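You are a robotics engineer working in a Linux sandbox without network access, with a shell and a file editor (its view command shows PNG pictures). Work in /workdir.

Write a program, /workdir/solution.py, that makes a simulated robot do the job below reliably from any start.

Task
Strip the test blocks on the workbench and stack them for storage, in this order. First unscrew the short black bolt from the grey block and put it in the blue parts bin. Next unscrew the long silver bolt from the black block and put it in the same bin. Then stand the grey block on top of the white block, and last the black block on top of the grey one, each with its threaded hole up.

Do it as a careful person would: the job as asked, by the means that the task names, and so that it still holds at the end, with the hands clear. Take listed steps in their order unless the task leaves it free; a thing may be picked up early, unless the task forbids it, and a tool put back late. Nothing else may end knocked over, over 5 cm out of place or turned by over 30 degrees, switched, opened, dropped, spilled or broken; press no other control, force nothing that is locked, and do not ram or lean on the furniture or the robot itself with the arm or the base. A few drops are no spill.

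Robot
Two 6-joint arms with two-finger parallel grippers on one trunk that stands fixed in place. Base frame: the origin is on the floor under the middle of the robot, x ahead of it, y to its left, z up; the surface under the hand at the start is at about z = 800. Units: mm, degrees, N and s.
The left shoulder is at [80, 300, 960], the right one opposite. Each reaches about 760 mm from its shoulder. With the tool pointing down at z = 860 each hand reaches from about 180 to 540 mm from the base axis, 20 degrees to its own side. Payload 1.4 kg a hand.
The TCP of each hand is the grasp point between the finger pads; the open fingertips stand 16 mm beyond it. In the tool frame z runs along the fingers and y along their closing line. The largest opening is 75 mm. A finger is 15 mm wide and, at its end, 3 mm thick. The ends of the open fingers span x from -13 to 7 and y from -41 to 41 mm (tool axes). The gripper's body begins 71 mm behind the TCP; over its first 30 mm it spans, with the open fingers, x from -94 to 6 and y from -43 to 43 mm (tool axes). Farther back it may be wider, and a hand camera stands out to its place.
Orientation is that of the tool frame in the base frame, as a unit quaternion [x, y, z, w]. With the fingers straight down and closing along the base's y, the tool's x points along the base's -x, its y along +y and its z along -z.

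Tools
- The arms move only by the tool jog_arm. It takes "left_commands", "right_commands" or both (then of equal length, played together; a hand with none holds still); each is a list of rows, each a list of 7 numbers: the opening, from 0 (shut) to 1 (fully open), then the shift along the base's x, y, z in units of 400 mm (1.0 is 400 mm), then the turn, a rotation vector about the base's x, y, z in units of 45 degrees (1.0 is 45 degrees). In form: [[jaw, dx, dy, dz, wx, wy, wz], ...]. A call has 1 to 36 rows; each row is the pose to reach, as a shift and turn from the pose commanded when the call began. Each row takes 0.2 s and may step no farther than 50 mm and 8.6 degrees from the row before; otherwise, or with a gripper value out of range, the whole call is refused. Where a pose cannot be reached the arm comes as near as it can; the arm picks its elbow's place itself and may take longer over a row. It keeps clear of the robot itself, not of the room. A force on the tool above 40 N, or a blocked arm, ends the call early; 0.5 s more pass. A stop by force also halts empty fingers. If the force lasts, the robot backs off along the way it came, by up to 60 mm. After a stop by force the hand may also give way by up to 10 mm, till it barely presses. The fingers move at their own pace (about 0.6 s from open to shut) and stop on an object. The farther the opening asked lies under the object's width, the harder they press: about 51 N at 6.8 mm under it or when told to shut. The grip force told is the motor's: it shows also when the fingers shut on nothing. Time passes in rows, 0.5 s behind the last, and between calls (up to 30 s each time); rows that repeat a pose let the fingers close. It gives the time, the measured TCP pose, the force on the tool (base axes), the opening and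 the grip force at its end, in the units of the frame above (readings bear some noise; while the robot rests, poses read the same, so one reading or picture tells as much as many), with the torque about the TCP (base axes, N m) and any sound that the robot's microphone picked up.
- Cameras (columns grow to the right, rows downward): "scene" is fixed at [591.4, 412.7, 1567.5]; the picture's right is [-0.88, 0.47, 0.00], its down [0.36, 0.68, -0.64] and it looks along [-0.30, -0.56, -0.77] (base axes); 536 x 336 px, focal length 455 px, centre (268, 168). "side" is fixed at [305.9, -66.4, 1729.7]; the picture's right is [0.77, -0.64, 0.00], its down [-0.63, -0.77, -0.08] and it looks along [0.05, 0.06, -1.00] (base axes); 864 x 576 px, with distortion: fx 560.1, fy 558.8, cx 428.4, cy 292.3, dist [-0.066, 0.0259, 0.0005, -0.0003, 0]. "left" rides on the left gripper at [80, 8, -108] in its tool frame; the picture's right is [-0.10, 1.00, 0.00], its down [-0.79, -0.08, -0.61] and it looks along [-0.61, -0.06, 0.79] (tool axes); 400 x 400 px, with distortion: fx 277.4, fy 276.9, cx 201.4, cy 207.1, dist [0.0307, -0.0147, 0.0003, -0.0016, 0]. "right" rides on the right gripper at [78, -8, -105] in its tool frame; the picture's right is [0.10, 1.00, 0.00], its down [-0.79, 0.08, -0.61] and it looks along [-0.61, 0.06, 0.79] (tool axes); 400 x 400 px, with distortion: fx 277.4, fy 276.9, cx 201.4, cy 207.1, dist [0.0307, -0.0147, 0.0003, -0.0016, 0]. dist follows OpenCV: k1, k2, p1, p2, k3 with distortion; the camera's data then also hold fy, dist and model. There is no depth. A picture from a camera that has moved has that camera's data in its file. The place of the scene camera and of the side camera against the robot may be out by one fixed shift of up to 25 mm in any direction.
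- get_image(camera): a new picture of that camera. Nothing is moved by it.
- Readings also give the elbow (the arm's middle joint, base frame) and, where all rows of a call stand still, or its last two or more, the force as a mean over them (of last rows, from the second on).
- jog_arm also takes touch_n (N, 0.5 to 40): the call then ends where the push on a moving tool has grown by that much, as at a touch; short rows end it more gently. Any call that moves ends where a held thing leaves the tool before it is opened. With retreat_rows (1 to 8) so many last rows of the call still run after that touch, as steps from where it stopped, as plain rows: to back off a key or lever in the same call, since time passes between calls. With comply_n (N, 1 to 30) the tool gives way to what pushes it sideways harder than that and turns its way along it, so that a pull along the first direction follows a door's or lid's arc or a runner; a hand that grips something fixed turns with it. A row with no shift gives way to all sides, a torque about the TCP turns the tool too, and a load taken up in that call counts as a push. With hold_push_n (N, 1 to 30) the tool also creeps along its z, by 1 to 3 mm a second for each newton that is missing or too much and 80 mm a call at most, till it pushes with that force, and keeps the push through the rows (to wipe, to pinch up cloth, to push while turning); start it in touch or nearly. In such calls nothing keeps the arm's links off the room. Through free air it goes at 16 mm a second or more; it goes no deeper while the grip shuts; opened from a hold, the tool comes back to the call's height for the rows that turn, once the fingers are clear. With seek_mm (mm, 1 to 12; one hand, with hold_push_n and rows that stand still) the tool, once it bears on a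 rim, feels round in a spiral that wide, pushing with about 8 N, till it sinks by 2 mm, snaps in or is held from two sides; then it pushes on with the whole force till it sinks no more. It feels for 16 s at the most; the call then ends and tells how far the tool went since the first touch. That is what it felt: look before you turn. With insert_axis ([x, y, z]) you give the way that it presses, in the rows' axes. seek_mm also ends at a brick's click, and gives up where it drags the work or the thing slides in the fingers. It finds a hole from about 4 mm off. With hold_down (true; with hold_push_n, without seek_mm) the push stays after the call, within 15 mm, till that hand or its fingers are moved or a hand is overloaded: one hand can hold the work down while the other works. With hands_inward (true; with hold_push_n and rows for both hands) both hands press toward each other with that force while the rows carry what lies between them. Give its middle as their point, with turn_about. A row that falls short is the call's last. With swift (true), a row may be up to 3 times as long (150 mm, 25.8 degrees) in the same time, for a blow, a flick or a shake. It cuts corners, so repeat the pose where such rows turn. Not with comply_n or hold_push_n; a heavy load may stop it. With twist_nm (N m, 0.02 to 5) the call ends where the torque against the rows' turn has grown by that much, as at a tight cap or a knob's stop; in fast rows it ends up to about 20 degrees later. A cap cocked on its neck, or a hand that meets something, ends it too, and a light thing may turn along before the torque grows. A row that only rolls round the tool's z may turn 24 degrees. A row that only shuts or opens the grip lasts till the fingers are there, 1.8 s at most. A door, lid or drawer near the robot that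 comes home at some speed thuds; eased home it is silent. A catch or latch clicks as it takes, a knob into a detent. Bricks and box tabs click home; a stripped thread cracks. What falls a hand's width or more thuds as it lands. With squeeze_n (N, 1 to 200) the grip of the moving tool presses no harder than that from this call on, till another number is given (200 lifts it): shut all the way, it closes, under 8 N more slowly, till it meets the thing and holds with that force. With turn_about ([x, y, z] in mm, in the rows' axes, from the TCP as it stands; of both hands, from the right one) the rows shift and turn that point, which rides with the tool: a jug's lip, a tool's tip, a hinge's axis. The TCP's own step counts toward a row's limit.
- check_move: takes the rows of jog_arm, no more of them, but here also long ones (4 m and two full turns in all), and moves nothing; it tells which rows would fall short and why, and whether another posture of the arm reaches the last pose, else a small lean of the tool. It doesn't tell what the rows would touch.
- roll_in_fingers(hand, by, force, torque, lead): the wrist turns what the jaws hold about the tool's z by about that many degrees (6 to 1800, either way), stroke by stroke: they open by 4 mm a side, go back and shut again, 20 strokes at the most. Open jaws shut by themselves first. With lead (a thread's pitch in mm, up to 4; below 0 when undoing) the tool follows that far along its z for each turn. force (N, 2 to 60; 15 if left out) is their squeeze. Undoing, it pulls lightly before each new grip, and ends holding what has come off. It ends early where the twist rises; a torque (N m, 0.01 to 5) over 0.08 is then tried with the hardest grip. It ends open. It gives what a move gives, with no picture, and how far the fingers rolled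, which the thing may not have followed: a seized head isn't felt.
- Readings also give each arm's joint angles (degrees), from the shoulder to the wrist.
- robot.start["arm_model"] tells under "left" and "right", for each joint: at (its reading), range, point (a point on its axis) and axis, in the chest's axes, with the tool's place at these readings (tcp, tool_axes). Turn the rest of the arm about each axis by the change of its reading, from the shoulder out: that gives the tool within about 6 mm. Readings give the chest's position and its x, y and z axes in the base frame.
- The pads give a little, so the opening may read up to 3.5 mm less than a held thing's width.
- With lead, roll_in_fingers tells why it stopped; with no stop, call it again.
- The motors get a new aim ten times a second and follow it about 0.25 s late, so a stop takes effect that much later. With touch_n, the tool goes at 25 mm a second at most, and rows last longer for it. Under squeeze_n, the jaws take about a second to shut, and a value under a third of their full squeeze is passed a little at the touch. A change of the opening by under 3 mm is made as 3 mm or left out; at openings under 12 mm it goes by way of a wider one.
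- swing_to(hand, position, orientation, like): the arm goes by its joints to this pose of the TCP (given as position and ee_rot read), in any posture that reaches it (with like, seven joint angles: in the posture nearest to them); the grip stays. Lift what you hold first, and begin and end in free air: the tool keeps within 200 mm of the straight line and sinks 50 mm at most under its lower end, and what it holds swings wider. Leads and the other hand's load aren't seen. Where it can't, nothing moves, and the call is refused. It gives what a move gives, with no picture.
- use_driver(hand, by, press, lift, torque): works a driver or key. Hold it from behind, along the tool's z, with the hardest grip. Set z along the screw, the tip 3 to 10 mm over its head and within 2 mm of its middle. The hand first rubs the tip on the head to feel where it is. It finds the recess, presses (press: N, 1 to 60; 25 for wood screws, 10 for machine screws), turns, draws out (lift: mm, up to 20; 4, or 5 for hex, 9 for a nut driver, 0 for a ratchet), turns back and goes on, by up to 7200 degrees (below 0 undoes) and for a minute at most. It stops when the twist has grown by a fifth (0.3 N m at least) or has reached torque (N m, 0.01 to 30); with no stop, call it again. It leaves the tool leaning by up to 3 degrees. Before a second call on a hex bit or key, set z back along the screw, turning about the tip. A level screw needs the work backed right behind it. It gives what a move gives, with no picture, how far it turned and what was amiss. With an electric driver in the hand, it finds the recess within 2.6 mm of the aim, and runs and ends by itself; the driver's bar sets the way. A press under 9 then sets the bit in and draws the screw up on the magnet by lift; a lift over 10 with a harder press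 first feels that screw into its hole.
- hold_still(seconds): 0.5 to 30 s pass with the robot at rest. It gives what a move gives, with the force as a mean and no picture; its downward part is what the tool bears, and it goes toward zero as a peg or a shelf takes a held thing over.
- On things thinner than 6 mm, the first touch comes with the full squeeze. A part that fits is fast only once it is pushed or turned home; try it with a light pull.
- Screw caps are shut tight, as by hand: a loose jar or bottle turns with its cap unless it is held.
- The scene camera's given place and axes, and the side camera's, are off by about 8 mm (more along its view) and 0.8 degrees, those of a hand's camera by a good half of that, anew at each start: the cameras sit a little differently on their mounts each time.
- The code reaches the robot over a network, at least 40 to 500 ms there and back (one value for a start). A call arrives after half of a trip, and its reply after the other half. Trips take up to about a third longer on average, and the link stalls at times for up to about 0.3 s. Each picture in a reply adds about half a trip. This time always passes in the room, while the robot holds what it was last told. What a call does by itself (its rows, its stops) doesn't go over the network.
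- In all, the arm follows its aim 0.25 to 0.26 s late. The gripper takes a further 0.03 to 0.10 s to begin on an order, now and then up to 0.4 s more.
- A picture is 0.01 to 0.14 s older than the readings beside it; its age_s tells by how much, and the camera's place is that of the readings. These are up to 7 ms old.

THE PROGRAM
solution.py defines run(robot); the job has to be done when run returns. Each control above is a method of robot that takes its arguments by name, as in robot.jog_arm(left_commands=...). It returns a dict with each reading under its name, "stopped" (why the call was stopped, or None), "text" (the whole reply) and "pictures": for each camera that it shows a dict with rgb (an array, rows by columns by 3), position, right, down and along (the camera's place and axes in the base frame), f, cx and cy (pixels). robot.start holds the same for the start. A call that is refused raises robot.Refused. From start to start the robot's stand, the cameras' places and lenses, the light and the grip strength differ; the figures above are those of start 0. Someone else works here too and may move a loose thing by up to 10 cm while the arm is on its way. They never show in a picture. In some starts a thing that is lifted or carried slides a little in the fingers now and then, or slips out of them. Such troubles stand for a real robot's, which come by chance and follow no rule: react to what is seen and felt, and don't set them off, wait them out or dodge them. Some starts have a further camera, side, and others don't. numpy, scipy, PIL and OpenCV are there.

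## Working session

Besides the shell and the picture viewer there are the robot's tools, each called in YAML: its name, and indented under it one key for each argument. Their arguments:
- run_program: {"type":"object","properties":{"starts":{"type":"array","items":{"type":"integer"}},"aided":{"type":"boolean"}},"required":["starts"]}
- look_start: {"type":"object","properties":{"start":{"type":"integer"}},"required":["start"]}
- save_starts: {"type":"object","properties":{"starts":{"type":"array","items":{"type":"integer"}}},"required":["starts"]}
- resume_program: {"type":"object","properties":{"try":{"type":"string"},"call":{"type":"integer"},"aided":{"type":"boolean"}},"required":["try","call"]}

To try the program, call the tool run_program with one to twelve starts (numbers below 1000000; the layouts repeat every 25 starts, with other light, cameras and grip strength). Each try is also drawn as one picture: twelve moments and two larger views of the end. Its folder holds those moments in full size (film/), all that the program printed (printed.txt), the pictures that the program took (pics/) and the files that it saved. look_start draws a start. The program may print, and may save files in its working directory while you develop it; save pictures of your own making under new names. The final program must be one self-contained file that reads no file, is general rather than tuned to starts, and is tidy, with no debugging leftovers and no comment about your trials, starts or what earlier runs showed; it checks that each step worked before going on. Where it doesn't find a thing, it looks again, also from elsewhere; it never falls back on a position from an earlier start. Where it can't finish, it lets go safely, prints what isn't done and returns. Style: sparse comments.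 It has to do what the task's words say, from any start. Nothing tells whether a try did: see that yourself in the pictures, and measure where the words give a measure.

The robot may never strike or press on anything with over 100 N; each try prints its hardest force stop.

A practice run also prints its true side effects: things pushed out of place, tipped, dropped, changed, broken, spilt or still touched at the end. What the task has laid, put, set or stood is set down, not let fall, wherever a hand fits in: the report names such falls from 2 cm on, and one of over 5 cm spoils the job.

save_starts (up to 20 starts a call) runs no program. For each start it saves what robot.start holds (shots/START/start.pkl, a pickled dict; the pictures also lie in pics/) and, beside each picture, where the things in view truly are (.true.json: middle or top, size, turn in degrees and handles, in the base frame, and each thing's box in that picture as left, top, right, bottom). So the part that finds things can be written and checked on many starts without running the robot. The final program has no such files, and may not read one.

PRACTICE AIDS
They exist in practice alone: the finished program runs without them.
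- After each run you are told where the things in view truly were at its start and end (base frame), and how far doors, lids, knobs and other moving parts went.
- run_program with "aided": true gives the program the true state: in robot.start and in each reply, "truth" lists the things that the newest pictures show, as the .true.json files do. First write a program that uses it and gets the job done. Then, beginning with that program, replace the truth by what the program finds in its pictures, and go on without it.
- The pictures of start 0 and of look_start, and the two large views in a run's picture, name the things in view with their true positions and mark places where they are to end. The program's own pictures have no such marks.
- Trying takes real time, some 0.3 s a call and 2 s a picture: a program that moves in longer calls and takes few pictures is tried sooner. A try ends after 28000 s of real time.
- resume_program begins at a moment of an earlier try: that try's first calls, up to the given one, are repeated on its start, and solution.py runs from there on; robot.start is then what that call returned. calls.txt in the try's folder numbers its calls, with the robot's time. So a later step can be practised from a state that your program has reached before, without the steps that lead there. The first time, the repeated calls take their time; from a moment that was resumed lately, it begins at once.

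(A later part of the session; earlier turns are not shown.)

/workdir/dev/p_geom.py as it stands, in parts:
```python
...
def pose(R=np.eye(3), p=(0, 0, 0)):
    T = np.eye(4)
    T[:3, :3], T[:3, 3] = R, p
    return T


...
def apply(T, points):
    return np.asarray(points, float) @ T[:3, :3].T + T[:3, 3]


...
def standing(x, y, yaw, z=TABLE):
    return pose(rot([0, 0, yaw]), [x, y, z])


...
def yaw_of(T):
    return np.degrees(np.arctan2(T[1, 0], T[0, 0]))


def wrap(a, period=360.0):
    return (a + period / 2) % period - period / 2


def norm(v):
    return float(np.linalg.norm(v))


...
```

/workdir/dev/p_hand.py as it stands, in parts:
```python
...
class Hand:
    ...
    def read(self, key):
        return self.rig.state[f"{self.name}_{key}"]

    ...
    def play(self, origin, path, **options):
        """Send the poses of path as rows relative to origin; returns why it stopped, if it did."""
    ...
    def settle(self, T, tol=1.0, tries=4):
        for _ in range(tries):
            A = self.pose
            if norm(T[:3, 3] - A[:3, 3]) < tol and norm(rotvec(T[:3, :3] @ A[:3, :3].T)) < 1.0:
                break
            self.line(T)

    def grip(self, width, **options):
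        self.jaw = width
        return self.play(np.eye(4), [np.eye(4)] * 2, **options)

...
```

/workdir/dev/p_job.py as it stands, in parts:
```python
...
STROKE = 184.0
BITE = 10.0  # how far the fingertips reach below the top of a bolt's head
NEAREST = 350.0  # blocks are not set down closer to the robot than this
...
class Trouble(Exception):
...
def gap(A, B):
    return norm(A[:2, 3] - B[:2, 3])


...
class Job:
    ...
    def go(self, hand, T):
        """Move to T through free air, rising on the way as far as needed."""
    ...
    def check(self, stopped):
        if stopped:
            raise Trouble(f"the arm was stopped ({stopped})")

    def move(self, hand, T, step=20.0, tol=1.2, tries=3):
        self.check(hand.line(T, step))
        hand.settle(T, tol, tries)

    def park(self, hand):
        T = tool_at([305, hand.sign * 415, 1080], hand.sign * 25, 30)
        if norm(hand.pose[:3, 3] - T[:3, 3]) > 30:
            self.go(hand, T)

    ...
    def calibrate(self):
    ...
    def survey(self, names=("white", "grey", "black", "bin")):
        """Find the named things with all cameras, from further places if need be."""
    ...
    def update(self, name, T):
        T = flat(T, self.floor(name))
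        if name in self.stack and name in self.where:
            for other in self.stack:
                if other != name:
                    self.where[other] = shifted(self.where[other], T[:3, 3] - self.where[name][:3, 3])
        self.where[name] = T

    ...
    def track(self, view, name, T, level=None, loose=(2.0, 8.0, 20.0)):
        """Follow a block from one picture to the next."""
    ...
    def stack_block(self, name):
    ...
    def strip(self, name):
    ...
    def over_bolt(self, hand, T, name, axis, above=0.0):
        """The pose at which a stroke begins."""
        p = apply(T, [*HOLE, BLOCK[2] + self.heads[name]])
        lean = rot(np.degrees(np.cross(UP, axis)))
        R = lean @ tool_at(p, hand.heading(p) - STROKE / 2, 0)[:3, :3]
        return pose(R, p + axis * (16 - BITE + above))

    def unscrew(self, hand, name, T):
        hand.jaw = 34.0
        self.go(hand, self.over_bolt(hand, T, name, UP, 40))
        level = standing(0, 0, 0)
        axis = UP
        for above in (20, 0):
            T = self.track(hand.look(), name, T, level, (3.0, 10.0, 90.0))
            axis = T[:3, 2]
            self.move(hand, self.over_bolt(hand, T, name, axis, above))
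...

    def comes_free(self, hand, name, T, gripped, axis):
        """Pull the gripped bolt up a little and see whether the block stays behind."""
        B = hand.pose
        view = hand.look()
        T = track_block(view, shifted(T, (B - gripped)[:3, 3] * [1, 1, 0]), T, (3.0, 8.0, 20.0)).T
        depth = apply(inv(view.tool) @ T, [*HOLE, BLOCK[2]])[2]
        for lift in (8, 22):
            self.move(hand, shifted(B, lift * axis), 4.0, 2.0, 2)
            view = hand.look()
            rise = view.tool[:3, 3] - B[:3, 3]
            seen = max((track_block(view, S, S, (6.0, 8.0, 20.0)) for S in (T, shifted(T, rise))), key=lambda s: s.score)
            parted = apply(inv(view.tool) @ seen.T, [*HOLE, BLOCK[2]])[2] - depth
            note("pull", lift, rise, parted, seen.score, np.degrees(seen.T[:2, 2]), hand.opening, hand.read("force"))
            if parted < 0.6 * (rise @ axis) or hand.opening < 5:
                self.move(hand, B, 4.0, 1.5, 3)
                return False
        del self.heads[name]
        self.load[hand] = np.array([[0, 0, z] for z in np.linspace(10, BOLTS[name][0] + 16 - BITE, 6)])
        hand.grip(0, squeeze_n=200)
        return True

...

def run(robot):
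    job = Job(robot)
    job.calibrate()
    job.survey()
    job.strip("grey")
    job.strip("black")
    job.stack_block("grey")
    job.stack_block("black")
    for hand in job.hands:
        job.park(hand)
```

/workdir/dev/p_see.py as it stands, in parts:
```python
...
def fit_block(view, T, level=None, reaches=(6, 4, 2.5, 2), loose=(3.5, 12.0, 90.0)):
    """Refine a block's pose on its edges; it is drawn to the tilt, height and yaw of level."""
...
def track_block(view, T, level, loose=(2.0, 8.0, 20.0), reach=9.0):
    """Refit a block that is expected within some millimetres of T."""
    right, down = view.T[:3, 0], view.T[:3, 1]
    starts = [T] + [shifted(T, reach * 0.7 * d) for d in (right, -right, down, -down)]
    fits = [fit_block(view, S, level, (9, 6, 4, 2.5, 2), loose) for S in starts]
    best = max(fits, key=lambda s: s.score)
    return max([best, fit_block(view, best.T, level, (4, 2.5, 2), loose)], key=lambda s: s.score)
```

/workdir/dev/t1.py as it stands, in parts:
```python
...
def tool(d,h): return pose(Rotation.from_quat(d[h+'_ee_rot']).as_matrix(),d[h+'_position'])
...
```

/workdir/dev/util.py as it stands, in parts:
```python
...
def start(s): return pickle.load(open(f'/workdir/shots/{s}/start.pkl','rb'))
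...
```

View /workdir/runs/009_start2/film.png

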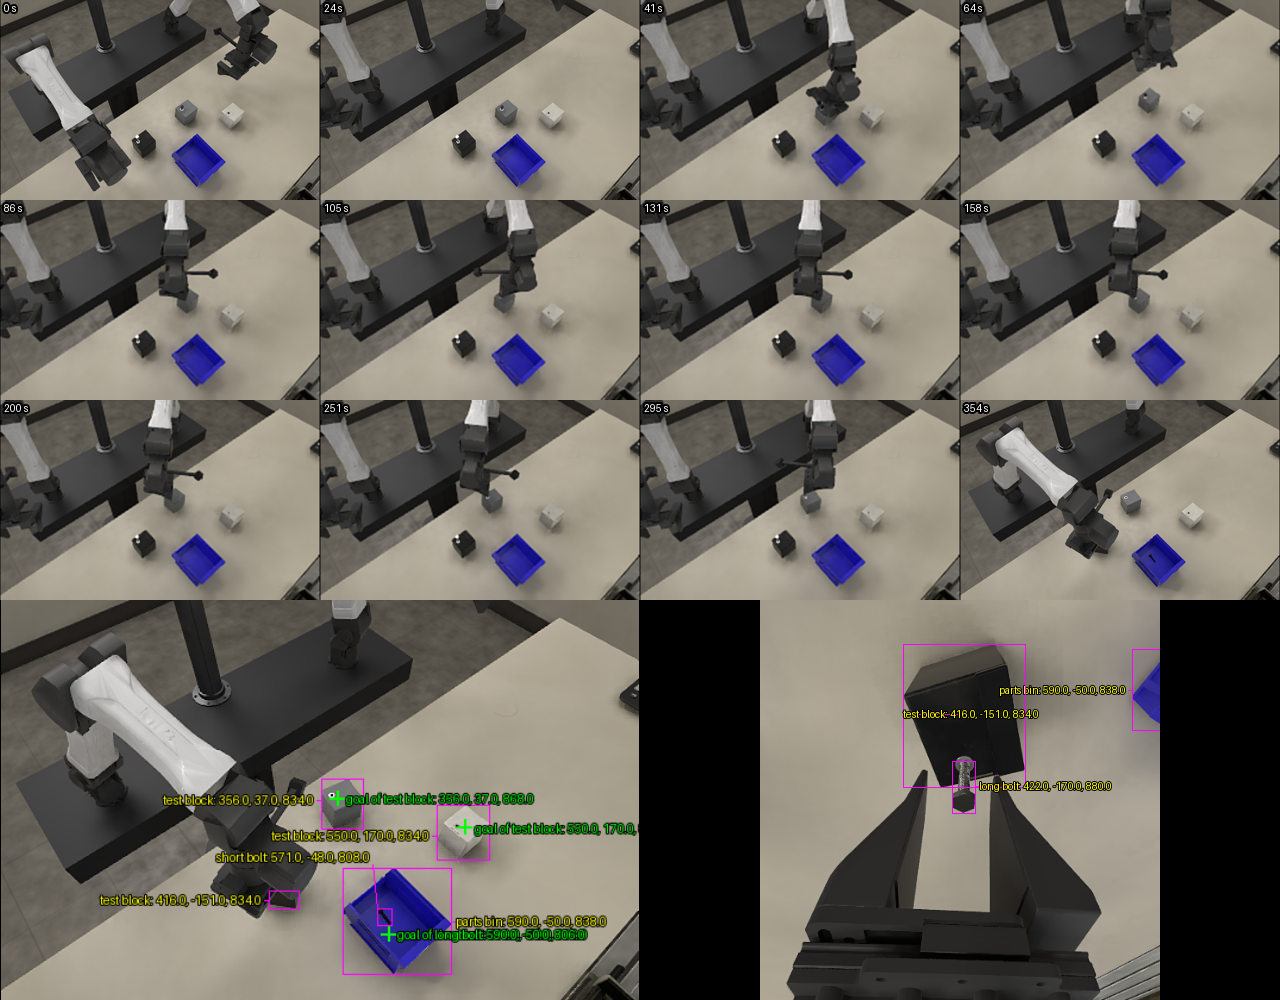

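```bash
cd /workdir; python - <<'E'
s=open('dev/p_job.py').read()
a=s.index("    def unscrew(self"); b=s.index("    def comes_free")
s=s[:a]+'''    def follow_turn(self, view, name, T, level):
        """Refit a block that may have turned about its bolt; returns its pose and that turn."""
        loose, hole = (1.5, 5.0, 90.0), standing(*HOLE, 0, 0)
        seen = track_block(view, T, level, loose)
        if seen.score < 0.62:
            turned = [T @ hole @ standing(0, 0, a, 0) @ inv(hole) for a in range(-30, 200, 10)]
            best = max((fit_block(view, S, level, (9, 6, 4, 2.5), loose) for S in turned), key=lambda s: s.score)
            seen = max(seen, track_block(view, best.T, level, loose), key=lambda s: s.score)
        note("follow", name, (seen.T @ hole - T @ hole)[:3, 3], wrap(yaw_of(seen.T) - yaw_of(T)), np.degrees(seen.T[:2, 2]), "s", seen.score, seen.shown)
        if seen.score < 0.45 or gap(seen.T @ hole, T @ hole) > 22:
            raise Trouble(f"lost sight of the {name} block")
        self.update(name, seen.T)
        return seen.T, wrap(yaw_of(seen.T) - yaw_of(T) - 90) + 90

    def stroke(self, hand, turn, shift, press=0.0, rows=12):
        """Roll the tool to the left by turn while it swings aside by shift."""
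        A = hand.pose
        path = [A]
        for t in np.arange(1, rows + 1) / rows:
            R = rot(-turn * t * A[:3, 2])
            side = shift - A[:3, 2] * (shift @ A[:3, 2])
            along = t * (shift - side) + A[:3, 2] * press * min(1, 6 * (1 - t))
            path.append(pose(R @ A[:3, :3], A[:3, 3] + (side - R @ side) / 2 + along))
        self.check(hand.play(A, path))

    def unscrew(self, hand, name, T):
        hand.jaw = 34.0
        self.go(hand, self.over_bolt(hand, T, name, UP, 40))
        axis = UP
        for above in (20, 0):
            T = self.track(hand.look(), name, T, standing(0, 0, 0), (3.0, 10.0, 90.0))
            axis = T[:3, 2]
            self.move(hand, self.over_bolt(hand, T, name, axis, above))
        anchor, level = apply(T, [*HOLE, BLOCK[2]]), T
        drift, hole, shift = np.zeros(3), None, np.zeros(3)
        for count in range(60):
            for _ in range(3):
                view = hand.look()
                T, turned = self.follow_turn(view, name, T, level)
                self.heads[name] -= PITCH * turned / 360
                axis = (3 * axis + T[:3, 2]) / norm(3 * axis + T[:3, 2])
                G = self.over_bolt(hand, T, name, axis)
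                miss = (inv(view.tool) @ G)[:3, 3]
                hand.settle(G, 1.5, 2)
                if norm(miss) < 7:
                    break
            hand.grip(0, squeeze_n=20)
            before, hole = hole, apply(T, [*HOLE, BLOCK[2]])
            if before is not None:
                drift += max(0.3, 1 / count) * (hole - before - shift - drift)
            shift = (0.25 * (anchor - hole) - drift) * [1, 1, 0]
            shift *= min(1, 14 / (norm(shift) + 1e-6))
            note("stroke", count, miss, hand.opening, self.heads[name], yaw_of(T), "drift", drift, "shift", shift, "TRUE")
            if not 8 < hand.opening < 14.5:
                hand.grip(34.0)
                self.heads[name] = max(self.heads[name] - 2, BOLTS[name][1] - 2)
                hole = None
                continue
            A = hand.pose
            self.stroke(hand, STROKE, shift + axis * PITCH / 2, PRESS)
            note("  end", hand.pose[:3, 3] - A[:3, 3], hand.read("force"), "TRUE")
            self.heads[name] += PITCH * STROKE / 360
            if self.heads[name] - BOLTS[name][1] > 8.8 and self.comes_free(hand, name, T, A, axis):
                return
            hand.jaw = 34.0
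            self.stroke(hand, -STROKE, -shift, rows=10)
        raise Trouble("the bolt does not come out")

'''+s[b:]
s=s.replace("BITE = 10.0","PRESS = 3.0\nBITE = 10.0")
a=s.index("def run(robot)")
s=s[:a]+'''def run(robot, job=None):
    if job is None:
        job = Job(robot)
        job.calibrate()
        job.survey()
    for name in ("grey", "black"):
        if name in job.heads:
            note("CHECKPOINT", job)
            job.strip(name)
    for name in ("grey", "black"):
        if name not in job.stack:
            note("CHECKPOINT", job)
            job.stack_block(name)
    for hand in job.hands:
        job.park(hand)
'''
open('dev/p_job.py','w').write(s)
E
cat > dev/runner.py <<'E'
import sys,pickle,time,traceback,os
import numpy as np
import p_job,p_hand
np.set_printoptions(suppress=True,precision=1,linewidth=200,legacy='1.25')
def short(t): return f"{t['name'][:5]}{np.round(t['centre']).astype(int).tolist()}y{t['yaw']:.0f}t{t['tilt']:.0f}".replace(' ','')
def main(robot,fn=None):
    out=open('notes.txt','w'); views=[]; st={'n':0,'rig':None,'T':[]}; t0=time.time()
    def fmt(x):
        if isinstance(x,(float,np.floating)): return f'{x:.2f}'
        if isinstance(x,str) and x=='TRUE':
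            h=min(st['rig'].hands,key=lambda h:h.pose[2,3]).pose[:3,3]
            return ' '.join(short(t) for t in st['T'] if np.linalg.norm(np.subtract(t['centre'],h)[:2])<60)
        return str(x).replace('np.float64','').replace('array','')
    def note(*a):
        if a and a[0]=='CHECKPOINT':
            job=a[1]; job.rig.robot=None; pickle.dump(job,open(f"job_{st['n']}.pkl",'wb')); job.rig.robot=robot; a=a[:1]
        print(f"[{st['n']} {st['rig'].state['clock'] if st['rig'] else 0:.0f}s v{len(views)-1}]",*map(fmt,a),file=out,flush=True)
    p_job.note=note
    call=p_hand.Rig.call; last={}
    def mycall(self,tool,**kw):
        st['n']+=1; st['rig']=self
        r=call(self,tool,**kw)
        if r.get('stopped'): note('STOP',r['stopped'])
        for k in r:
            if 'sound' in k or 'heard' in k: note('EXTRA',k,r[k])
        if 'truth' in r:
            T=[t for t in r['truth'] if t['name'][:4] in('test','shor','long','part')]
            st['T']=T; old=last.get('T',[])
            new=[t for t in T if not any(t['name']==o['name'] and np.linalg.norm(np.subtract(t['centre'],o['centre']))<25 and abs(t['tilt']-o['tilt'])<25 for o in old)]
            if new: note('TRUTH',*map(short,new))
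            last['T']=[t if t in new else min(old,key=lambda o:(o['name']!=t['name'])*1e3+np.linalg.norm(np.subtract(t['centre'],o['centre']))) for t in T]
        return r
    p_hand.Rig.call=mycall
    look=p_hand.Hand.look
    def mylook(self,*a,**k):
        v=look(self,*a,**k); views.append(dict(n=st['n'],hand=self.name,T=v.T.copy(),tool=v.tool.copy(),K=v.K,dist=v.dist,opening=self.opening,free=np.packbits(v.free),rgb=v.rgb.astype('u1'),truth=self.rig.state.get('truth'))); return v
    p_hand.Hand.look=mylook
    try:
        job=None
        if 'arm_model' not in robot.start or robot.start['clock']>1:
            path=open('/workdir/dev/resume.txt').read().strip()
            job=pickle.load(open(path,'rb')); job.rig.robot=robot; st['n']=int(path.split('_')[-1][:-4]); st['rig']=job.rig
            note('resumed',path,robot.start['clock'],job.rig.state['clock'])
        (fn or p_job.run)(robot,job)
    except Exception:
        note(traceback.format_exc()); print(traceback.format_exc()[-150:])
    finally:
        note('real time',time.time()-t0); pickle.dump(views,open('views.pkl','wb'))
E
python -c "import numpy; print(numpy.__version__)"; sed -n 1,6p runs/009_start2/calls.txt | cut -c1-200; wc -l runs/009_start2/calls.txt; du -sh runs
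```

```text
2.3.5
1 1.4 s jog_arm
2 2.9 s jog_arm
3 4.3 s jog_arm
4 4.5 s get_image
5 6.0 s jog_arm
6 6.2 s get_image
251 runs/009_start2/calls.txt
500M	runs
```

run_program:
  starts: [2,3]
  aided: true

```text
start 2: the program ran to its end; ended at 79 s after 62 calls; force stops 0; side effects: bolt black is still touched; picture: runs/010_start2/film.png
truly, at the start (base frame, mm): test block middle [430.0, 50.0, 834.0], turned -90.0 degrees; short bolt middle [422.0, 32.0, 870.0], turned -90.0 degrees; parts bin middle [589.0, -50.0, 838.0], turned -90.0 degrees; test block middle [430.0, -150.0, 834.0], turned -90.0 degrees; long bolt middle [422.0, -168.0, 880.0], turned -90.0 degrees; test block middle [550.0, 170.0, 834.0], turned -90.0 degrees; dowel pin middle [572.0, -629.0, 831.0], turned -90.0 degrees; dowel pin middle [572.0, -657.0, 831.0], turned -90.0 degrees; dowel pin middle [572.0, -685.0, 831.0], turned -90.0 degrees; pin rack middle [572.0, -685.0, 811.0], turned -90.0 degrees
truly, at the end (base frame, mm): test block middle [384.0, 81.0, 834.0], turned -89.0 degrees; short bolt middle [377.0, 63.0, 870.0], turned -89.0 degrees; parts bin middle [589.0, -50.0, 838.0], turned -90.0 degrees; test block middle [430.0, -150.0, 834.0], turned -90.0 degrees; long bolt middle [422.0, -168.0, 880.0], turned -90.0 degrees; test block middle [550.0, 170.0, 834.0], turned -90.0 degrees; dowel pin middle [572.0, -629.0, 831.0], turned -90.0 degrees; dowel pin middle [572.0, -657.0, 831.0], turned -90.0 degrees
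truly, parts that move: vise release button slides from 0 (shut) to 6 (open) mm: -0 at the start, -0 to -0 on the way, -0 at the end
^
Refused: row 2 steps farther than a row can; nothing moved

start 3: the program ran to its end; ended at 43 s after 30 calls; force stops 0; side effects: bolt black is still touched; picture: runs/010_start3/film.png
truly, at the start (base frame, mm): test block middle [380.0, 0.0, 834.0], turned -90.0 degrees; short bolt middle [372.0, -18.0, 870.0], turned -90.0 degrees; parts bin middle [539.0, -100.0, 838.0], turned -90.0 degrees; test block middle [380.0, -200.0, 834.0], turned -90.0 degrees; long bolt middle [372.0, -218.0, 880.0], turned -90.0 degrees; test block middle [500.0, 120.0, 834.0], turned -90.0 degrees
truly, at the end (base frame, mm): test block middle [380.0, 0.0, 834.0], turned -90.0 degrees; short bolt middle [373.0, -17.0, 870.0], turned -90.0 degrees; parts bin middle [539.0, -100.0, 838.0], turned -90.0 degrees; test block middle [380.0, -200.0, 834.0], turned -90.0 degrees; long bolt middle [372.0, -218.0, 880.0], turned -90.0 degrees; test block middle [500.0, 120.0, 834.0], turned -90.0 degrees; vise release button middle [815.0, -73.0, 848.0], slid to -0.0 (shut 0.0, open 6.0)
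truly, parts that move: vise release button slides from 0 (shut) to 6 (open) mm: -0 at the start, -0 to -0 on the way, -0 at the end
^
Refused: row 2 steps farther than a row can; nothing moved
```

```bash
cd /workdir; sed -i 's/press=0.0, rows=12)/press=0.0, rows=22)/; s/self.stroke(hand, -STROKE, -shift, rows=10)/self.stroke(hand, -STROKE, -shift)/; s/press \* min(1, 6 \* (1 - t))/press * min(1, 10 * (1 - t))/' dev/p_job.py; df -h /workdir | tail -1; du -sh runs/009_start2/*
```

```text
/dev/vda        252G  3.0G   79G   4% /
8.0K	runs/009_start2/calls.txt
2.4M	runs/009_start2/film
1.2M	runs/009_start2/film.png
12K	runs/009_start2/notes.txt
14M	runs/009_start2/pics
4.0K	runs/009_start2/printed.txt
4.0K	runs/009_start2/solution.py
27M	runs/009_start2/views.pkl
```

run_program:
  starts: [2,3]
  aided: true

```text
start 2: the program ran to its end; ended at 746 s after 422 calls; force stops 1, the hardest at 40 N; side effects: none; picture: runs/011_start2/film.png
truly, at the start (base frame, mm): test block middle [430.0, 50.0, 834.0], turned -90.0 degrees; short bolt middle [422.0, 32.0, 870.0], turned -90.0 degrees; parts bin middle [589.0, -50.0, 838.0], turned -90.0 degrees; test block middle [430.0, -150.0, 834.0], turned -90.0 degrees; long bolt middle [422.0, -168.0, 880.0], turned -90.0 degrees; test block middle [550.0, 170.0, 834.0], turned -90.0 degrees; dowel pin middle [572.0, -629.0, 831.0], turned -90.0 degrees; dowel pin middle [572.0, -657.0, 831.0], turned -90.0 degrees; dowel pin middle [572.0, -685.0, 831.0], turned -90.0 degrees; pin rack middle [572.0, -685.0, 811.0], turned -90.0 degrees
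truly, at the end (base frame, mm): test block middle [548.0, 169.0, 900.0], turned -89.0 degrees; short bolt middle [564.0, -57.0, 808.0], turned -175.0 degrees; parts bin middle [589.0, -50.0, 838.0], turned -90.0 degrees; test block middle [430.0, -137.0, 834.0], turned -72.0 degrees; long bolt middle [562.0, -31.0, 807.0], turned 151.0 degrees; test block middle [550.0, 170.0, 834.0], turned -90.0 degrees; dowel pin middle [572.0, -629.0, 831.0], turned -90.0 degrees; vise release button middle [865.0, -23.0, 848.0], slid to -0.0 (shut 0.0, open 6.0); dowel pin middle [572.0, -657.0, 831.0], turned -90.0 degrees
truly, parts that move: vise release button slides from 0 (shut) to 6 (open) mm: -0 at the start, -0 to -0 on the way, -0 at the end; vise jaw slides from 0 (shut) to 97 (open) mm: 61.6 at the start, 61.6 to 61.6 on the way, 61.6 at the end; vise handle turns from 0 (shut) to 360 (open) degrees: 0 at the start, 0 to 0 on the way, 0 at the end

  File "/workdir/dev/p_job.py", line 230, in track
    raise Trouble(f"lost sight of the {name} block")
p_job.Trouble: lost sight of the white block

start 3: the program ran to its end; ended at 700 s after 423 calls; force stops 0; side effects: none; picture: runs/011_start3/film.png
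truly, at the start (base frame, mm): test block middle [380.0, 0.0, 834.0], turned -90.0 degrees; short bolt middle [372.0, -18.0, 870.0], turned -90.0 degrees; parts bin middle [539.0, -100.0, 838.0], turned -90.0 degrees; test block middle [380.0, -200.0, 834.0], turned -90.0 degrees; long bolt middle [372.0, -218.0, 880.0], turned -90.0 degrees; test block middle [500.0, 120.0, 834.0], turned -90.0 degrees
truly, at the end (base frame, mm): test block middle [503.0, 117.0, 901.0], turned -91.0 degrees; short bolt middle [552.0, -96.0, 808.0], turned -7.0 degrees; parts bin middle [540.0, -100.0, 838.0], turned -90.0 degrees; test block middle [496.0, 116.0, 967.0], turned -90.0 degrees; long bolt middle [544.0, -128.0, 807.0], turned 171.0 degrees; test block middle [500.0, 120.0, 834.0], turned -90.0 degrees; dowel pin middle [522.0, -679.0, 831.0], turned -90.0 degrees; dowel pin middle [522.0, -707.0, 831.0], turned -90.0 degrees
truly, parts that move: vise release button slides from 0 (shut) to 6 (open) mm: -0 at the start, -0 to -0 on the way, -0 at the end; vise jaw slides from 0 (shut) to 97 (open) mm: 61.6 at the start, 61.6 to 61.6 on the way, 61.6 at the end; vise handle turns from 0 (shut) to 360 (open) degrees: 0 at the start, 0 to 0 on the way, 0 at the end
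^
  File "/workdir/dev/p_job.py", line 230, in track
    raise Trouble(f"lost sight of the {name} block")
p_job.Trouble: lost sight of the grey block
```

```bash
cd /workdir; grep -v "follow\|  end\|\] go " runs/011_start2/notes.txt | cut -c1-190 | sed 's/.*\] stroke/S/' | tail -n +8
```

```text
[15 22s v3] CHECKPOINT
[15 22s v3] drops [('left', (15.700000000000003, 0)), ('right', (15.700000000000003, 0))]
[17 30s v4] spot grey 35 [429.7  40.1 800.4] -0.33 [-0.2  1.8] s 0.74 1.00 0.69 0.33
[17 30s v4] shift 44.04 [380.  75. 800.] 25.00 55.70
[19 34s v5] track grey [ 0.7 -0.3 -0.1] 0.08 [0.4 3.2] s 0.74 1.00
[23 37s v6] track grey [-1.9 -1.8 -0.3] -0.33 [0.8 3.9] s 0.78 1.00
[28 41s v7] track grey [0.5 1.8 1.3] -0.31 [0.8 3.6] s 0.75 0.88
[32 46s v7] pick grey 55.70 55.80
[34 47s v8] held [ 2.3 -1.1  1.1] [0.5 1.3 1.3] s 0.68 0.65
[35 50s v8] TRUTH test[394,65,834]y-89t1 short[386,47,871]y-89t1
[36 50s v9] held [-2.6 -0.9  0.7] [ 1.1 -1.2 -0.3] s 0.31 0.65
[39 54s v9] STOP stopped in row 2 (left hand): the force on the tool passed its limit at 40 N (the readings are from after the stop); the commanded pose is now the measured one
[41 56s v9] lower 4.00 0.20 [0.7, 2.3, 16.9]
[42 57s v9] lower 8.00 0.50 [1.1, 2.7, 19.7]
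[46 63s v10] spot grey 35 [385.5  57.7 798.6] 7.03 [1.4 2. ] s 0.77 1.00 0.67 0.36
[48 68s v11] track grey [-3.9  0.4 -2.6] 0.79 [0.9 2.6] s 0.84 1.00
[53 72s v12] track grey [1.  0.3 0.2] 0.14 [0.6 3.1] s 0.84 1.00
S 0 [ 2.5 -1.7 -1.5] 11.30 18.00 8.09 drift [0. 0. 0.] shift [-0.2 -0.3  0. ] test[385,69,834]y-83t0 short[380,50,870]y-83t0
S 1 [ 0.7  0.9 -0. ] 10.10 18.64 6.54 drift [-2.4 -1.6  0.2] shift [ 2.8  1.7 -0. ] test[385,67,834]y-82t0 short[380,49,871]y79t0
S 2 [ 2.  -1.  -1.6] 10.10 19.27 9.08 drift [-2.2 -3.3  0.2] shift [ 2.5  4.3 -0. ] test[385,64,834]y-81t0 short[380,45,871]y-101t0
S 3 [-4.5 -1.7 -0.8] 10.10 19.92 6.06 drift [-3.3 -4.8  0.3] shift [ 4.3  6.7 -0. ] test[383,61,834]y-84t0 short[378,43,872]y80t0
S 4 [ 1.  -0.8  0.5] 10.10 20.57 5.20 drift [-4.  -5.5  0.1] shift [ 5.3  7.6 -0. ] test[382,60,834]y-84t0 short[376,42,873]y-102t0
S 5 [-2.2  1.3 -0.7] 10.10 21.20 6.63 drift [-4.2 -7.1  0.2] shift [ 5.3  9.8 -0. ] test[383,58,834]y-83t0 short[377,39,873]y78t0
S 6 [-0.4  1.9 -0.6] 10.10 21.84 6.26 drift [-4.8 -8.6  0.1] shift [ 6.3 12.  -0. ] test[381,55,834]y-84t0 short[376,37,874]y-101t0
S 7 [-0.   0.4 -0.3] 10.10 22.48 6.38 drift [ -5.5 -10.    0.1] shift [ 6.5 12.4 -0. ] test[381,54,834]y-83t0 short[375,35,875]y79t0
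S 8 [-0.4  0.8  0.4] 10.10 23.12 5.77 drift [ -6.  -10.9  -0. ] shift [ 6.6 12.4 -0. ] test[380,54,834]y-84t0 short[375,35,875]y-102t0
S 9 [ 0.3  2.2 -1.7] 10.10 23.74 9.59 drift [ -5.2 -12.    0.2] shift [ 4.9 13.1 -0. ] test[383,50,834]y-79t0 short[379,32,876]y77t0
S 10 [ 1.5 -1.2  0.6] 10.10 24.38 10.76 drift [ -4.8 -12.8   0.1] shift [ 4.2 13.4 -0. ] test[383,50,834]y-79t0 short[379,32,877]y-102t0
S 11 [ 2.3 -0.8 -1.9] 10.10 25.01 11.71 drift [ -4.4 -13.   -0. ] shift [ 3.7 13.5 -0. ] test[384,49,834]y-77t0 short[380,30,877]y77t0
S 12 [-0.2 -0.8 -0.2] 10.10 25.65 12.91 drift [ -3.8 -13.7  -0. ] shift [ 2.9 13.7 -0. ] test[384,49,834]y-77t0 short[381,30,878]y-102t0
S 13 [ 3.3 -3.1  4. ] 10.10 26.29 13.08 drift [ -3.4 -13.3  -0.2] shift [ 2.6 13.8  0. ] test[384,48,834]y-76t0 short[381,29,878]y76t0
[145 291s v30] pull 8 [0.6 3.8 6.6] -2.29 0.54 [-0.3  3.8] 10.10 [-0.3, 0.6, -4.7]
S 14 [ 3.7 -0.9 -1.4] 10.10 26.96 2.41 drift [ -2.5 -13.2  -0.1] shift [ 1.6 13.9 -0. ] test[389,47,834]y-87t0 short[382,29,879]y-102t0
[162 316s v34] pull 8 [1.3 4.1 6.2] -2.46 0.45 [1.  6.8] 10.10 [2.8, -2.5, -3.1]
S 15 [ 3.5 -1.6  0.2] 10.10 27.64 -7.23 drift [ -1.9 -11.1   0.1] shift [ 1.1 13.9 -0. ] test[392,54,834]y-98t0 short[382,37,880]y78t0
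[179 340s v38] pull 8 [0.2 2.  7.5] 6.98 0.62 [0.1 3.3] 10.10 [-1.0, 0.2, -4.0]
[180 342s v38] TRUTH short[381,48,903]y-98t0
[181 342s v39] pull 22 [-0.6  3.1 22.3] 22.59 0.58 [0.6 3.3] 10.10 [-0.2, -0.7, -1.4]
[183 347s v39] TRUTH short[514,1,986]y-179t31
[184 347s v40] bin [584.6 -58.4 811.7] -1.33 [-1.7  2. ] 0.69 0.99
[184 347s v40] drop [-27.6   0.   30.1] 50.00 0
[185 350s v40] TRUTH short[516,-51,894]y-138t53
[186 350s v41] bin [582.7 -56.3 810.1] -0.25 [2.1 1.2] 0.72 0.98
[187 351s v41] TRUTH short[541,-55,879]y-137t51
[189 352s v42] bin [582.5 -52.3 808.1] 0.53 [4.2 1. ] 0.62 0.93
[190 354s v42] TRUTH short[564,-49,835]y-139t48
[195 358s v43] lower 4.00 1.10 [-0.6, 0.9, 0.7]
[196 359s v43] lower 8.00 3.00 [0.9, -0.9, 2.1]
[197 360s v43] lower 12.00 7.10 [-1.8, 2.2, 0.2]
[198 361s v43] lower 16.00 9.00 [4.7, -5.2, 1.0]
[199 362s v43] lower 20.00 14.60 [-3.8, 3.0, 1.2]
[200 363s v43] TRUTH short[572,-58,808]y112t83
[202 366s v44] CHECKPOINT
[202 366s v44] drops [('left', (20.722285539723178, 0)), ('right', (25.25865578388981, 0))]
[205 374s v45] spot black 35 [ 436.8 -140.   802. ] 1.09 [-2.4 -2.1] s 0.90 1.00 0.18 0.85
[207 379s v46] track black [-0.5 -3.7 -0.9] -1.08 [-3.7 -0.9] s 0.80 1.00
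[210 381s v47] track black [ 3.7 -3.1 -0.3] -0.04 [-7.   0.9] s 0.73 1.00
S 0 [-0.2 -0.9  0.4] 11.30 37.00 0.57 drift [0. 0. 0.] shift [ 0.4 -0.5 -0. ] test[430,-150,834]y-90t0 long[423,-168,880]y-90t0
S 1 [-4.9  0.6 -1.1] 10.40 37.63 2.07 drift [ 2.4 -2.1 -2.2] shift [-2.8  2.3  0. ] test[431,-151,834]y-88t0 long[424,-168,880]y79t0
S 2 [-2.4 -3.7  1.4] 10.10 38.27 2.15 drift [ 2.8 -3.6 -1.5] shift [-3.2  4.5  0. ] test[430,-154,834]y-89t0 long[423,-171,881]y-103t0
S 3 [-2.6 -1.  -4.3] 10.30 38.92 -0.04 drift [ 1.7 -4.7  0.2] shift [-1.1  6.1 -0. ] test[428,-157,834]y-92t0 long[420,-174,882]y78t0
S 4 [-2.5 -2.2  4.8] 10.30 39.54 3.37 drift [ 2.1 -5.6 -0.6] shift [-2.1  7.5  0. ] test[428,-158,834]y-89t0 long[421,-176,882]y-103t0
S 5 [-4.5 -1.5  0.3] 10.40 40.17 6.80 drift [ 1.9 -7.5 -0.5] shift [-1.7 10.5  0. ] test[427,-163,834]y-89t0 long[420,-180,883]y77t0
S 6 [-2.4  2.1  1.2] 10.40 40.81 7.24 drift [ 2.4 -8.3 -0.3] shift [-2.7 11.3  0. ] test[428,-161,834]y-84t0 long[422,-180,884]y-104t0
S 7 [-0.9  1.3  0.2] 10.40 41.44 8.72 drift [ 2.7 -9.1 -0.2] shift [-3.1 11.9  0. ] test[429,-160,834]y-82t0 long[424,-179,884]y76t0
S 8 [-0.9  0.2 -2.8] 10.40 42.08 10.36 drift [ 3.2 -9.4 -0. ] shift [-4.  11.8 -0. ] test[429,-159,834]y-82t0 long[424,-177,885]y-104t0
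S 9 [-0.8  1.6 -6.5] 10.30 42.71 10.90 drift [ 3.4 -9.7 -0. ] shift [-4.1 11.7 -0. ] test[429,-157,834]y-80t0 long[425,-175,885]y78t0
S 10 [ 1.8 -1.3 -2.3] 10.10 43.35 10.15 drift [  3.1 -10.1   0.2] shift [-3.3 11.9 -0. ] test[428,-157,834]y-80t0 long[424,-175,886]y-102t0
S 11 [-0.7  2.5  2.6] 10.40 43.98 13.91 drift [ 4.2 -9.9  0.3] shift [-5.4 11.2 -0. ] test[430,-154,834]y-76t0 long[427,-172,887]y78t0
S 12 [-3.2 -0.7 -4.7] 10.40 44.62 14.83 drift [  4.5 -10.2  -0.1] shift [-5.6 11.4 -0. ] test[430,-153,834]y-76t0 long[427,-172,887]y-102t0
S 13 [ 0.1 -0.3  3.6] 10.40 45.25 17.14 drift [  5.3 -10.   -0.1] shift [-6.8 10.7 -0. ] test[430,-152,834]y-74t0 long[427,-171,888]y77t0
[299 596s v63] pull 8 [-1.5  1.   8. ] 2.23 0.83 [-3.3 -0.1] 10.40 [-1.9, 0.1, -5.4]
S 14 [-1.7  2.2  1.4] 10.50 45.81 39.78 drift [ 4.8 -8.5  0. ] shift [-5.6  7.7 -0. ] test[421,-149,834]y-51t0 long[426,-167,888]y-100t0
[317 622s v67] pull 8 [-2.   1.3  5.4] 0.97 0.84 [-3.4 -0.7] 10.40 [1.6, 0.6, -3.5]
S 15 [ 2.4  0.  -0.3] 10.40 46.48 30.96 drift [ 5.9 -6.8  0.1] shift [-7.4  4.9 -0. ] test[427,-143,834]y-60t0 long[429,-162,889]y80t0
[334 645s v71] pull 8 [-2.   0.5  7.2] 1.11 0.84 [-2.8 -1. ] 10.40 [2.0, 1.0, -4.0]
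S 16 [1.4 1.1 0.3] 10.40 47.15 19.40 drift [ 6.5 -4.4  0.1] shift [-8.  1. -0.] test[431,-137,834]y-71t0 long[429,-156,890]y-99t0
[351 669s v75] pull 8 [-1.7 -0.7  9.2] 8.57 0.87 [-1.3 -1.6] 10.40 [-0.7, 0.1, -1.8]
[352 671s v75] TRUTH long[426,-154,910]y84t6
[354 672s v76] pull 22 [-1.6 -0.6 23.7] 23.24 0.81 [-1.3 -1.5] 10.40 [-3.0, -2.9, -2.6]
[356 677s v76] TRUTH long[511,-88,980]y-6t21
[357 677s v77] bin [591.8 -40.7 814.5] 1.35 [-3.4 -2.8] 0.66 0.99
[357 677s v77] drop [-47.5   0.   54.6] 30.00 0
[358 679s v77] TRUTH long[521,-54,916]y-33t28
[359 679s v78] bin [588.3 -40.1 811.7] 0.64 [-1.  -1.1] 0.80 0.94
[360 680s v78] TRUTH long[535,-48,890]y-33t29
[364 683s v79] bin [587.4 -42.3 808.8] 0.52 [ 0.1 -1.2] 0.75 0.88
[365 685s v79] TRUTH long[548,-50,843]y-32t26
[372 690s v80] lower 4.00 0.30 [3.7, 1.4, 1.5]
[373 691s v80] lower 8.00 1.40 [6.0, 4.3, 1.2]
[374 692s v80] lower 12.00 7.80 [3.7, 2.7, 0.9]
[375 693s v80] lower 16.00 8.20 [4.9, 2.3, 2.6]
[376 695s v80] TRUTH long[562,-31,807]y151t87
[378 698s v81] CHECKPOINT
[381 705s v82] spot white 35 [554.8 162.8 798.7] -0.63 [-2.2  1. ] s 0.82 1.00 1.17 0.17
[383 707s v83] spot grey 35 [390.9  50.4 800.8] -13.87 [-0.2  3.1] s 0.83 1.00 0.68 0.22
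[383 707s v83] stack plan 44.54 left 25.00 61.70 -0.63
[385 710s v84] track grey [ 1.7  0.6 -0.3] 0.49 [-1.9  2.6] s 0.92 1.00
[390 714s v85] track grey [ 1.2  1.6 -0.3] -0.12 [-2.2  2.7] s 0.89 1.00
[395 718s v86] track grey [0.7 2.1 0.6] 0.13 [-2.8  2.6] s 0.80 0.81
[399 722s v86] pick grey 61.70 61.80
[401 724s v87] held [ 0.4  1.  -0.1] [0.5 0.7 0.3] s 0.77 0.62
[402 726s v87] TRUTH test[505,156,1011]y-89t2
[403 726s v88] held [-1.6 -1.3  4.4] [-0.6  2.6 -0.3] s 0.75 0.63
[403 726s v88] track white [ 1.3  1.8 -4.8] 0.04 [0.2 1. ] s 0.64 0.49
[404 728s v88] TRUTH test[528,169,955]y-90t1
[408 731s v89] held [ 1.4  1.4 -4.5] [ 0.5 -2.9  0. ] s 0.80 0.62
[408 731s v89] track white [-0.4  1.4  1.4] -0.26 [-0.1  1.1] s 0.66 0.42
[409 733s v89] TRUTH test[548,167,909]y-90t3
[413 735s v90] held [ 0.  -0.2  0.3] [0.2 0.3 0.5] s 0.81 0.62
[413 735s v90] track white [-0.4  0.3  1.6] 0.27 [-0.2  1.2] s 0.65 0.34
[418 740s v90] lower 4.00 0.30 [8.4, -1.4, -0.1]
[419 741s v90] lower 8.00 0.50 [7.2, -1.5, 0.6]
[422 746s v91] track grey [-0.3 -4.   2.4] 0.31 [-3.7  1.5] s 0.83 1.00
[422 746s v91] track white [ 0.1 -3.7 -0. ] -0.00 [-0.2  1.4] s 0.46 0.18
[422 746s v91] spot white 35 [551.1 166.2 800. ] 6.51 [0.1 1.2] s 0.53 0.23 1.11 0.00
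[422 746s v91] spot white 140 [551.1 166.2 800. ] 6.51 [0.1 1.2] s 0.53 0.23 1.11 0.00
[422 746s v91] Traceback (most recent call last):
  File "/workdir/dev/runner.py", line 44, in main
    (fn or p_job.run)(robot,job)
    ~~~~~~~~~~~~~~~~~^^^^^^^^^^^
  File "/workdir/dev/p_job.py", line 561, in run
    job.stack_block(name)
    ~~~~~~~~~~~~~~~^^^^^^
  File "/workdir/dev/p_job.py", line 381, in stack_block
    note("offset", (inv(self.track(view, base, B)) @ T)[:3, 3])
                        ~~~~~~~~~~^^^^^^^^^^^^^^^
  File "/workdir/dev/p_job.py", line 230, in track
    raise Trouble(f"lost sight of the {name} block")
p_job.Trouble: lost sight of the white block

[422 746s v91] real time 424.59
```

View /workdir/runs/011_start3/film.png

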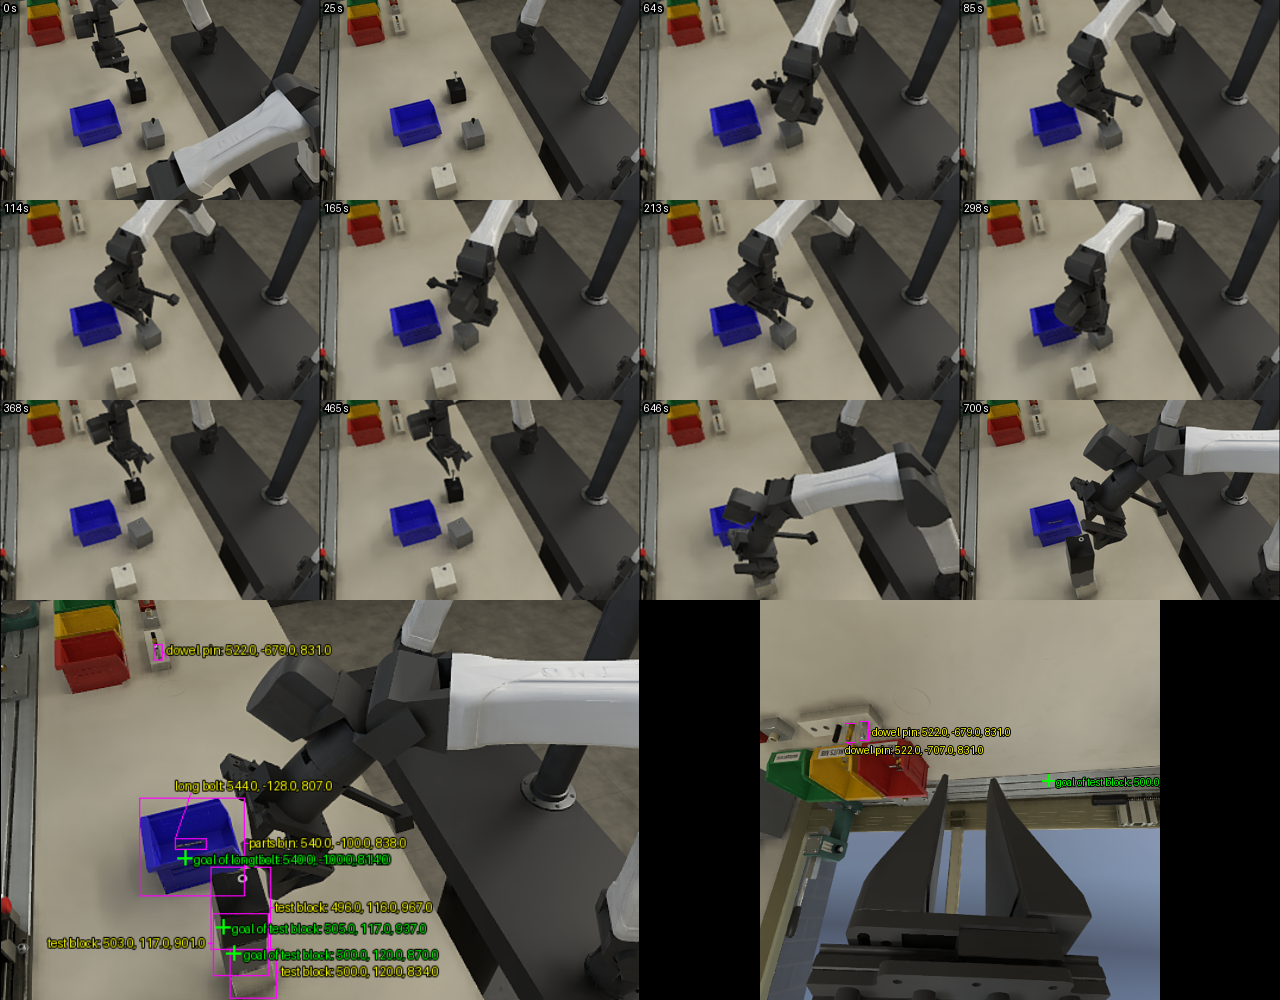

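```bash
cd /workdir; cat > dev/showv.py <<'E'
import sys,pickle,numpy as np,cv2
def show(run,idx,cols=4,size=320,out='/workdir/m.png'):
    V=pickle.load(open(f'/workdir/runs/{run}/views.pkl','rb')); ims=[]
    for i in idx:
        im=cv2.resize(V[i]['rgb'][...,::-1].copy(),(size,size),interpolation=cv2.INTER_AREA)
        cv2.putText(im,f"v{i} n{V[i]['n']} o{V[i]['opening']:.1f}",(3,14),0,0.5,(0,255,255),1); ims.append(im)
    while len(ims)%cols: ims.append(np.zeros_like(ims[0]))
    cv2.imwrite(out,np.vstack([np.hstack(ims[i:i+cols]) for i in range(0,len(ims),cols)]))
if __name__=='__main__':
    idx=[int(a) for a in sys.argv[2:]]; show(sys.argv[1],idx,min(4,len(idx)))
E
python dev/showv.py 011_start2 7 8 9 30 87 89 90 91; sed -n 30,42p runs/011_start2/calls.txt; python - <<'E'
import pickle
V=pickle.load(open('/workdir/runs/011_start2/views.pkl','rb'))
for i in (7,8,9): print(V[i]['tool'][:3,3], [(t['name'],t['centre'],t['tilt']) for t in V[i]['truth'][:1]])
E
grep -v "follow\|  end\|\] go \|stroke" runs/011_start3/notes.txt | cut -c1-150 | tail -n 62 | head -52
```

```text
30 43.3 s jog_arm
31 44.1 s jog_arm
32 45.9 s jog_arm
33 47.3 s jog_arm
34 47.5 s get_image
35 49.5 s jog_arm
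36 49.6 s get_image
37 51.5 s jog_arm
38 52.6 s jog_arm
39 53.9 s jog_arm
40 54.9 s jog_arm
41 55.9 s jog_arm
42 57.0 s jog_arm
[430.47205612  50.43763325 856.06528193] [('test block', [430.0, 50.0, 834.0], 0)]
[420.38767528  46.86474957 843.91912409] [('test block', [420.0, 56.0, 840.0], 3)]
[392.72135494  67.31176783 884.72605173] [('test block', [394.0, 65.0, 834.0], 1)]
[344 625s v79] track grey [1.2 3.1 1. ] 0.75 [1.4 1. ] s 0.88 1.00
[348 628s v80] track grey [ 3.7  2.7 -0.3] 0.09 [-0.8  0.4] s 0.84 1.00
[353 632s v81] track grey [0.8 0.3 1.4] 0.08 [-0.4  0.3] s 0.79 0.89
[358 636s v81] pick grey 61.70 61.60
[360 638s v82] held [1.9 0.2 4.4] [ 0.4 -1.6  0.4] s 0.61 0.66
[361 640s v82] TRUTH test[460,107,1015]y-89t4
[362 640s v83] held [-3.4  0.5 -2.8] [-0.2  3.4 -0.4] s 0.62 0.58
[362 640s v83] track white [ 0.8  0.9 -6.5] 0.32 [0.1 0.7] s 0.76 0.63
[363 642s v83] TRUTH test[468,116,953]y-90t0
[367 644s v84] held [-0.6  0.4  0.5] [-0.3 -0.1 -0.2] s 0.72 0.58
[367 644s v84] track white [ 1.3  0.5 -0.5] -0.31 [0.5 0.8] s 0.68 0.53
[368 646s v84] TRUTH test[498,115,914]y-90t1
[372 648s v85] held [ 4.1 -0.3  1.5] [ 0.1 -1.6 -0.5] s 0.72 0.62
[372 648s v85] track white [0.6 1.8 4.4] 0.19 [0.9 0.9] s 0.74 0.48
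[375 651s v85] lower 4.00 1.00 [-0.7, -0.1, -1.4]
[376 652s v85] lower 8.00 2.70 [0.0, -1.4, -1.1]
[377 653s v85] lower 12.00 6.80 [-1.5, -0.2, -1.0]
[378 654s v85] lower 16.00 9.50 [-0.4, -0.6, 0.0]
[379 655s v85] lower 20.00 10.00 [1.3, -1.8, 0.6]
[382 660s v86] track grey [ 2.6 -6.5 -0.7] -1.38 [-3.1  1.3] s 0.82 1.00
[382 660s v86] track white [-2.3 -3.2 -2.9] -0.29 [0.8 1. ] s 0.55 0.25
[382 660s v86] offset [ 5.  -3.4 68.8]
[382 660s v86] CHECKPOINT
[384 661s v87] spot grey 35 [500.5 117.1 861.7] -4.30 [-0.7 -2.3] s 0.64 1.00 0.70 0.20
[386 664s v88] spot black 35 [ 388.2 -197.6  799.8] -24.28 [0.8 3. ] s 0.86 1.00 0.14 0.68
[386 664s v88] stack plan 43.20 left 40.00 61.70 -4.30
[388 667s v89] track black [ 2.3  0.7 -0.5] 0.62 [0.4 1.3] s 0.89 1.00
[392 669s v90] track black [ 3.5  2.5 -0.1] 0.21 [0.3 1.3] s 0.85 1.00
[397 673s v91] track black [ 2.6 -0.5  0.2] -0.28 [2.6 0.7] s 0.79 0.87
[402 678s v91] pick black 61.70 61.60
[404 679s v92] held [ 1.1  0.5 -5.4] [ 1.  -5.   0.6] s 0.74 0.60
[405 683s v92] TRUTH test[434,109,1063]y-92t4
[406 683s v93] held [-0.6 -6.8  4.3] [-1.6  6.2 -0.6] s 0.72 0.68
[406 683s v93] track grey [ 5.1  0.1 -5.9] 2.32 [-4.4  0.8] s 0.78 0.60
[407 685s v93] TRUTH test[454,123,1002]y-92t6
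[411 687s v94] held [ 0.7  7.  -3.5] [ 0.4 -5.   0.2] s 0.85 0.67
[411 687s v94] track grey [ 2.4 -0.9  1.1] -0.35 [-4.5  0.7] s 0.72 0.43
[412 689s v94] TRUTH test[495,112,986]y-91t4
[415 690s v95] held [ 0.  -0.2  0.4] [0.2 0.6 0.6] s 0.72 0.67
[415 690s v95] track grey [1.  2.7 5.6] -0.30 [-3.8  0.9] s 0.65 0.38
[417 692s v95] lower 4.00 1.20 [-1.9, 0.3, -1.6]
[418 693s v95] lower 8.00 3.20 [0.1, -1.9, -1.3]
[419 694s v95] lower 12.00 6.20 [0.9, -0.9, -0.3]
[420 695s v95] lower 16.00 6.90 [1.8, -1.2, 0.8]
[423 700s v96] track black [-3.6 -6.3  3.7] -2.88 [-6.3  0.7] s 0.64 1.00
[423 700s v96] track grey [-2.5 -3.8 -5.9] 0.54 [-4.1  0.9] s 0.41 0.15
[423 700s v96] spot grey 140 [548.   15.3 870. ] 145.98 [0.6 1.3] s 0.42 0.77 1.04 0.49
[423 700s v96] Traceback (most recent call last):
  File "/workdir/dev/runner.py", line 44, in main
    (fn or p_job.run)(robot,job)
    ~~~~~~~~~~~~~~~~~^^^^^^^^^^^
  File "/workdir/dev/p_job.py", line 561, in run
```

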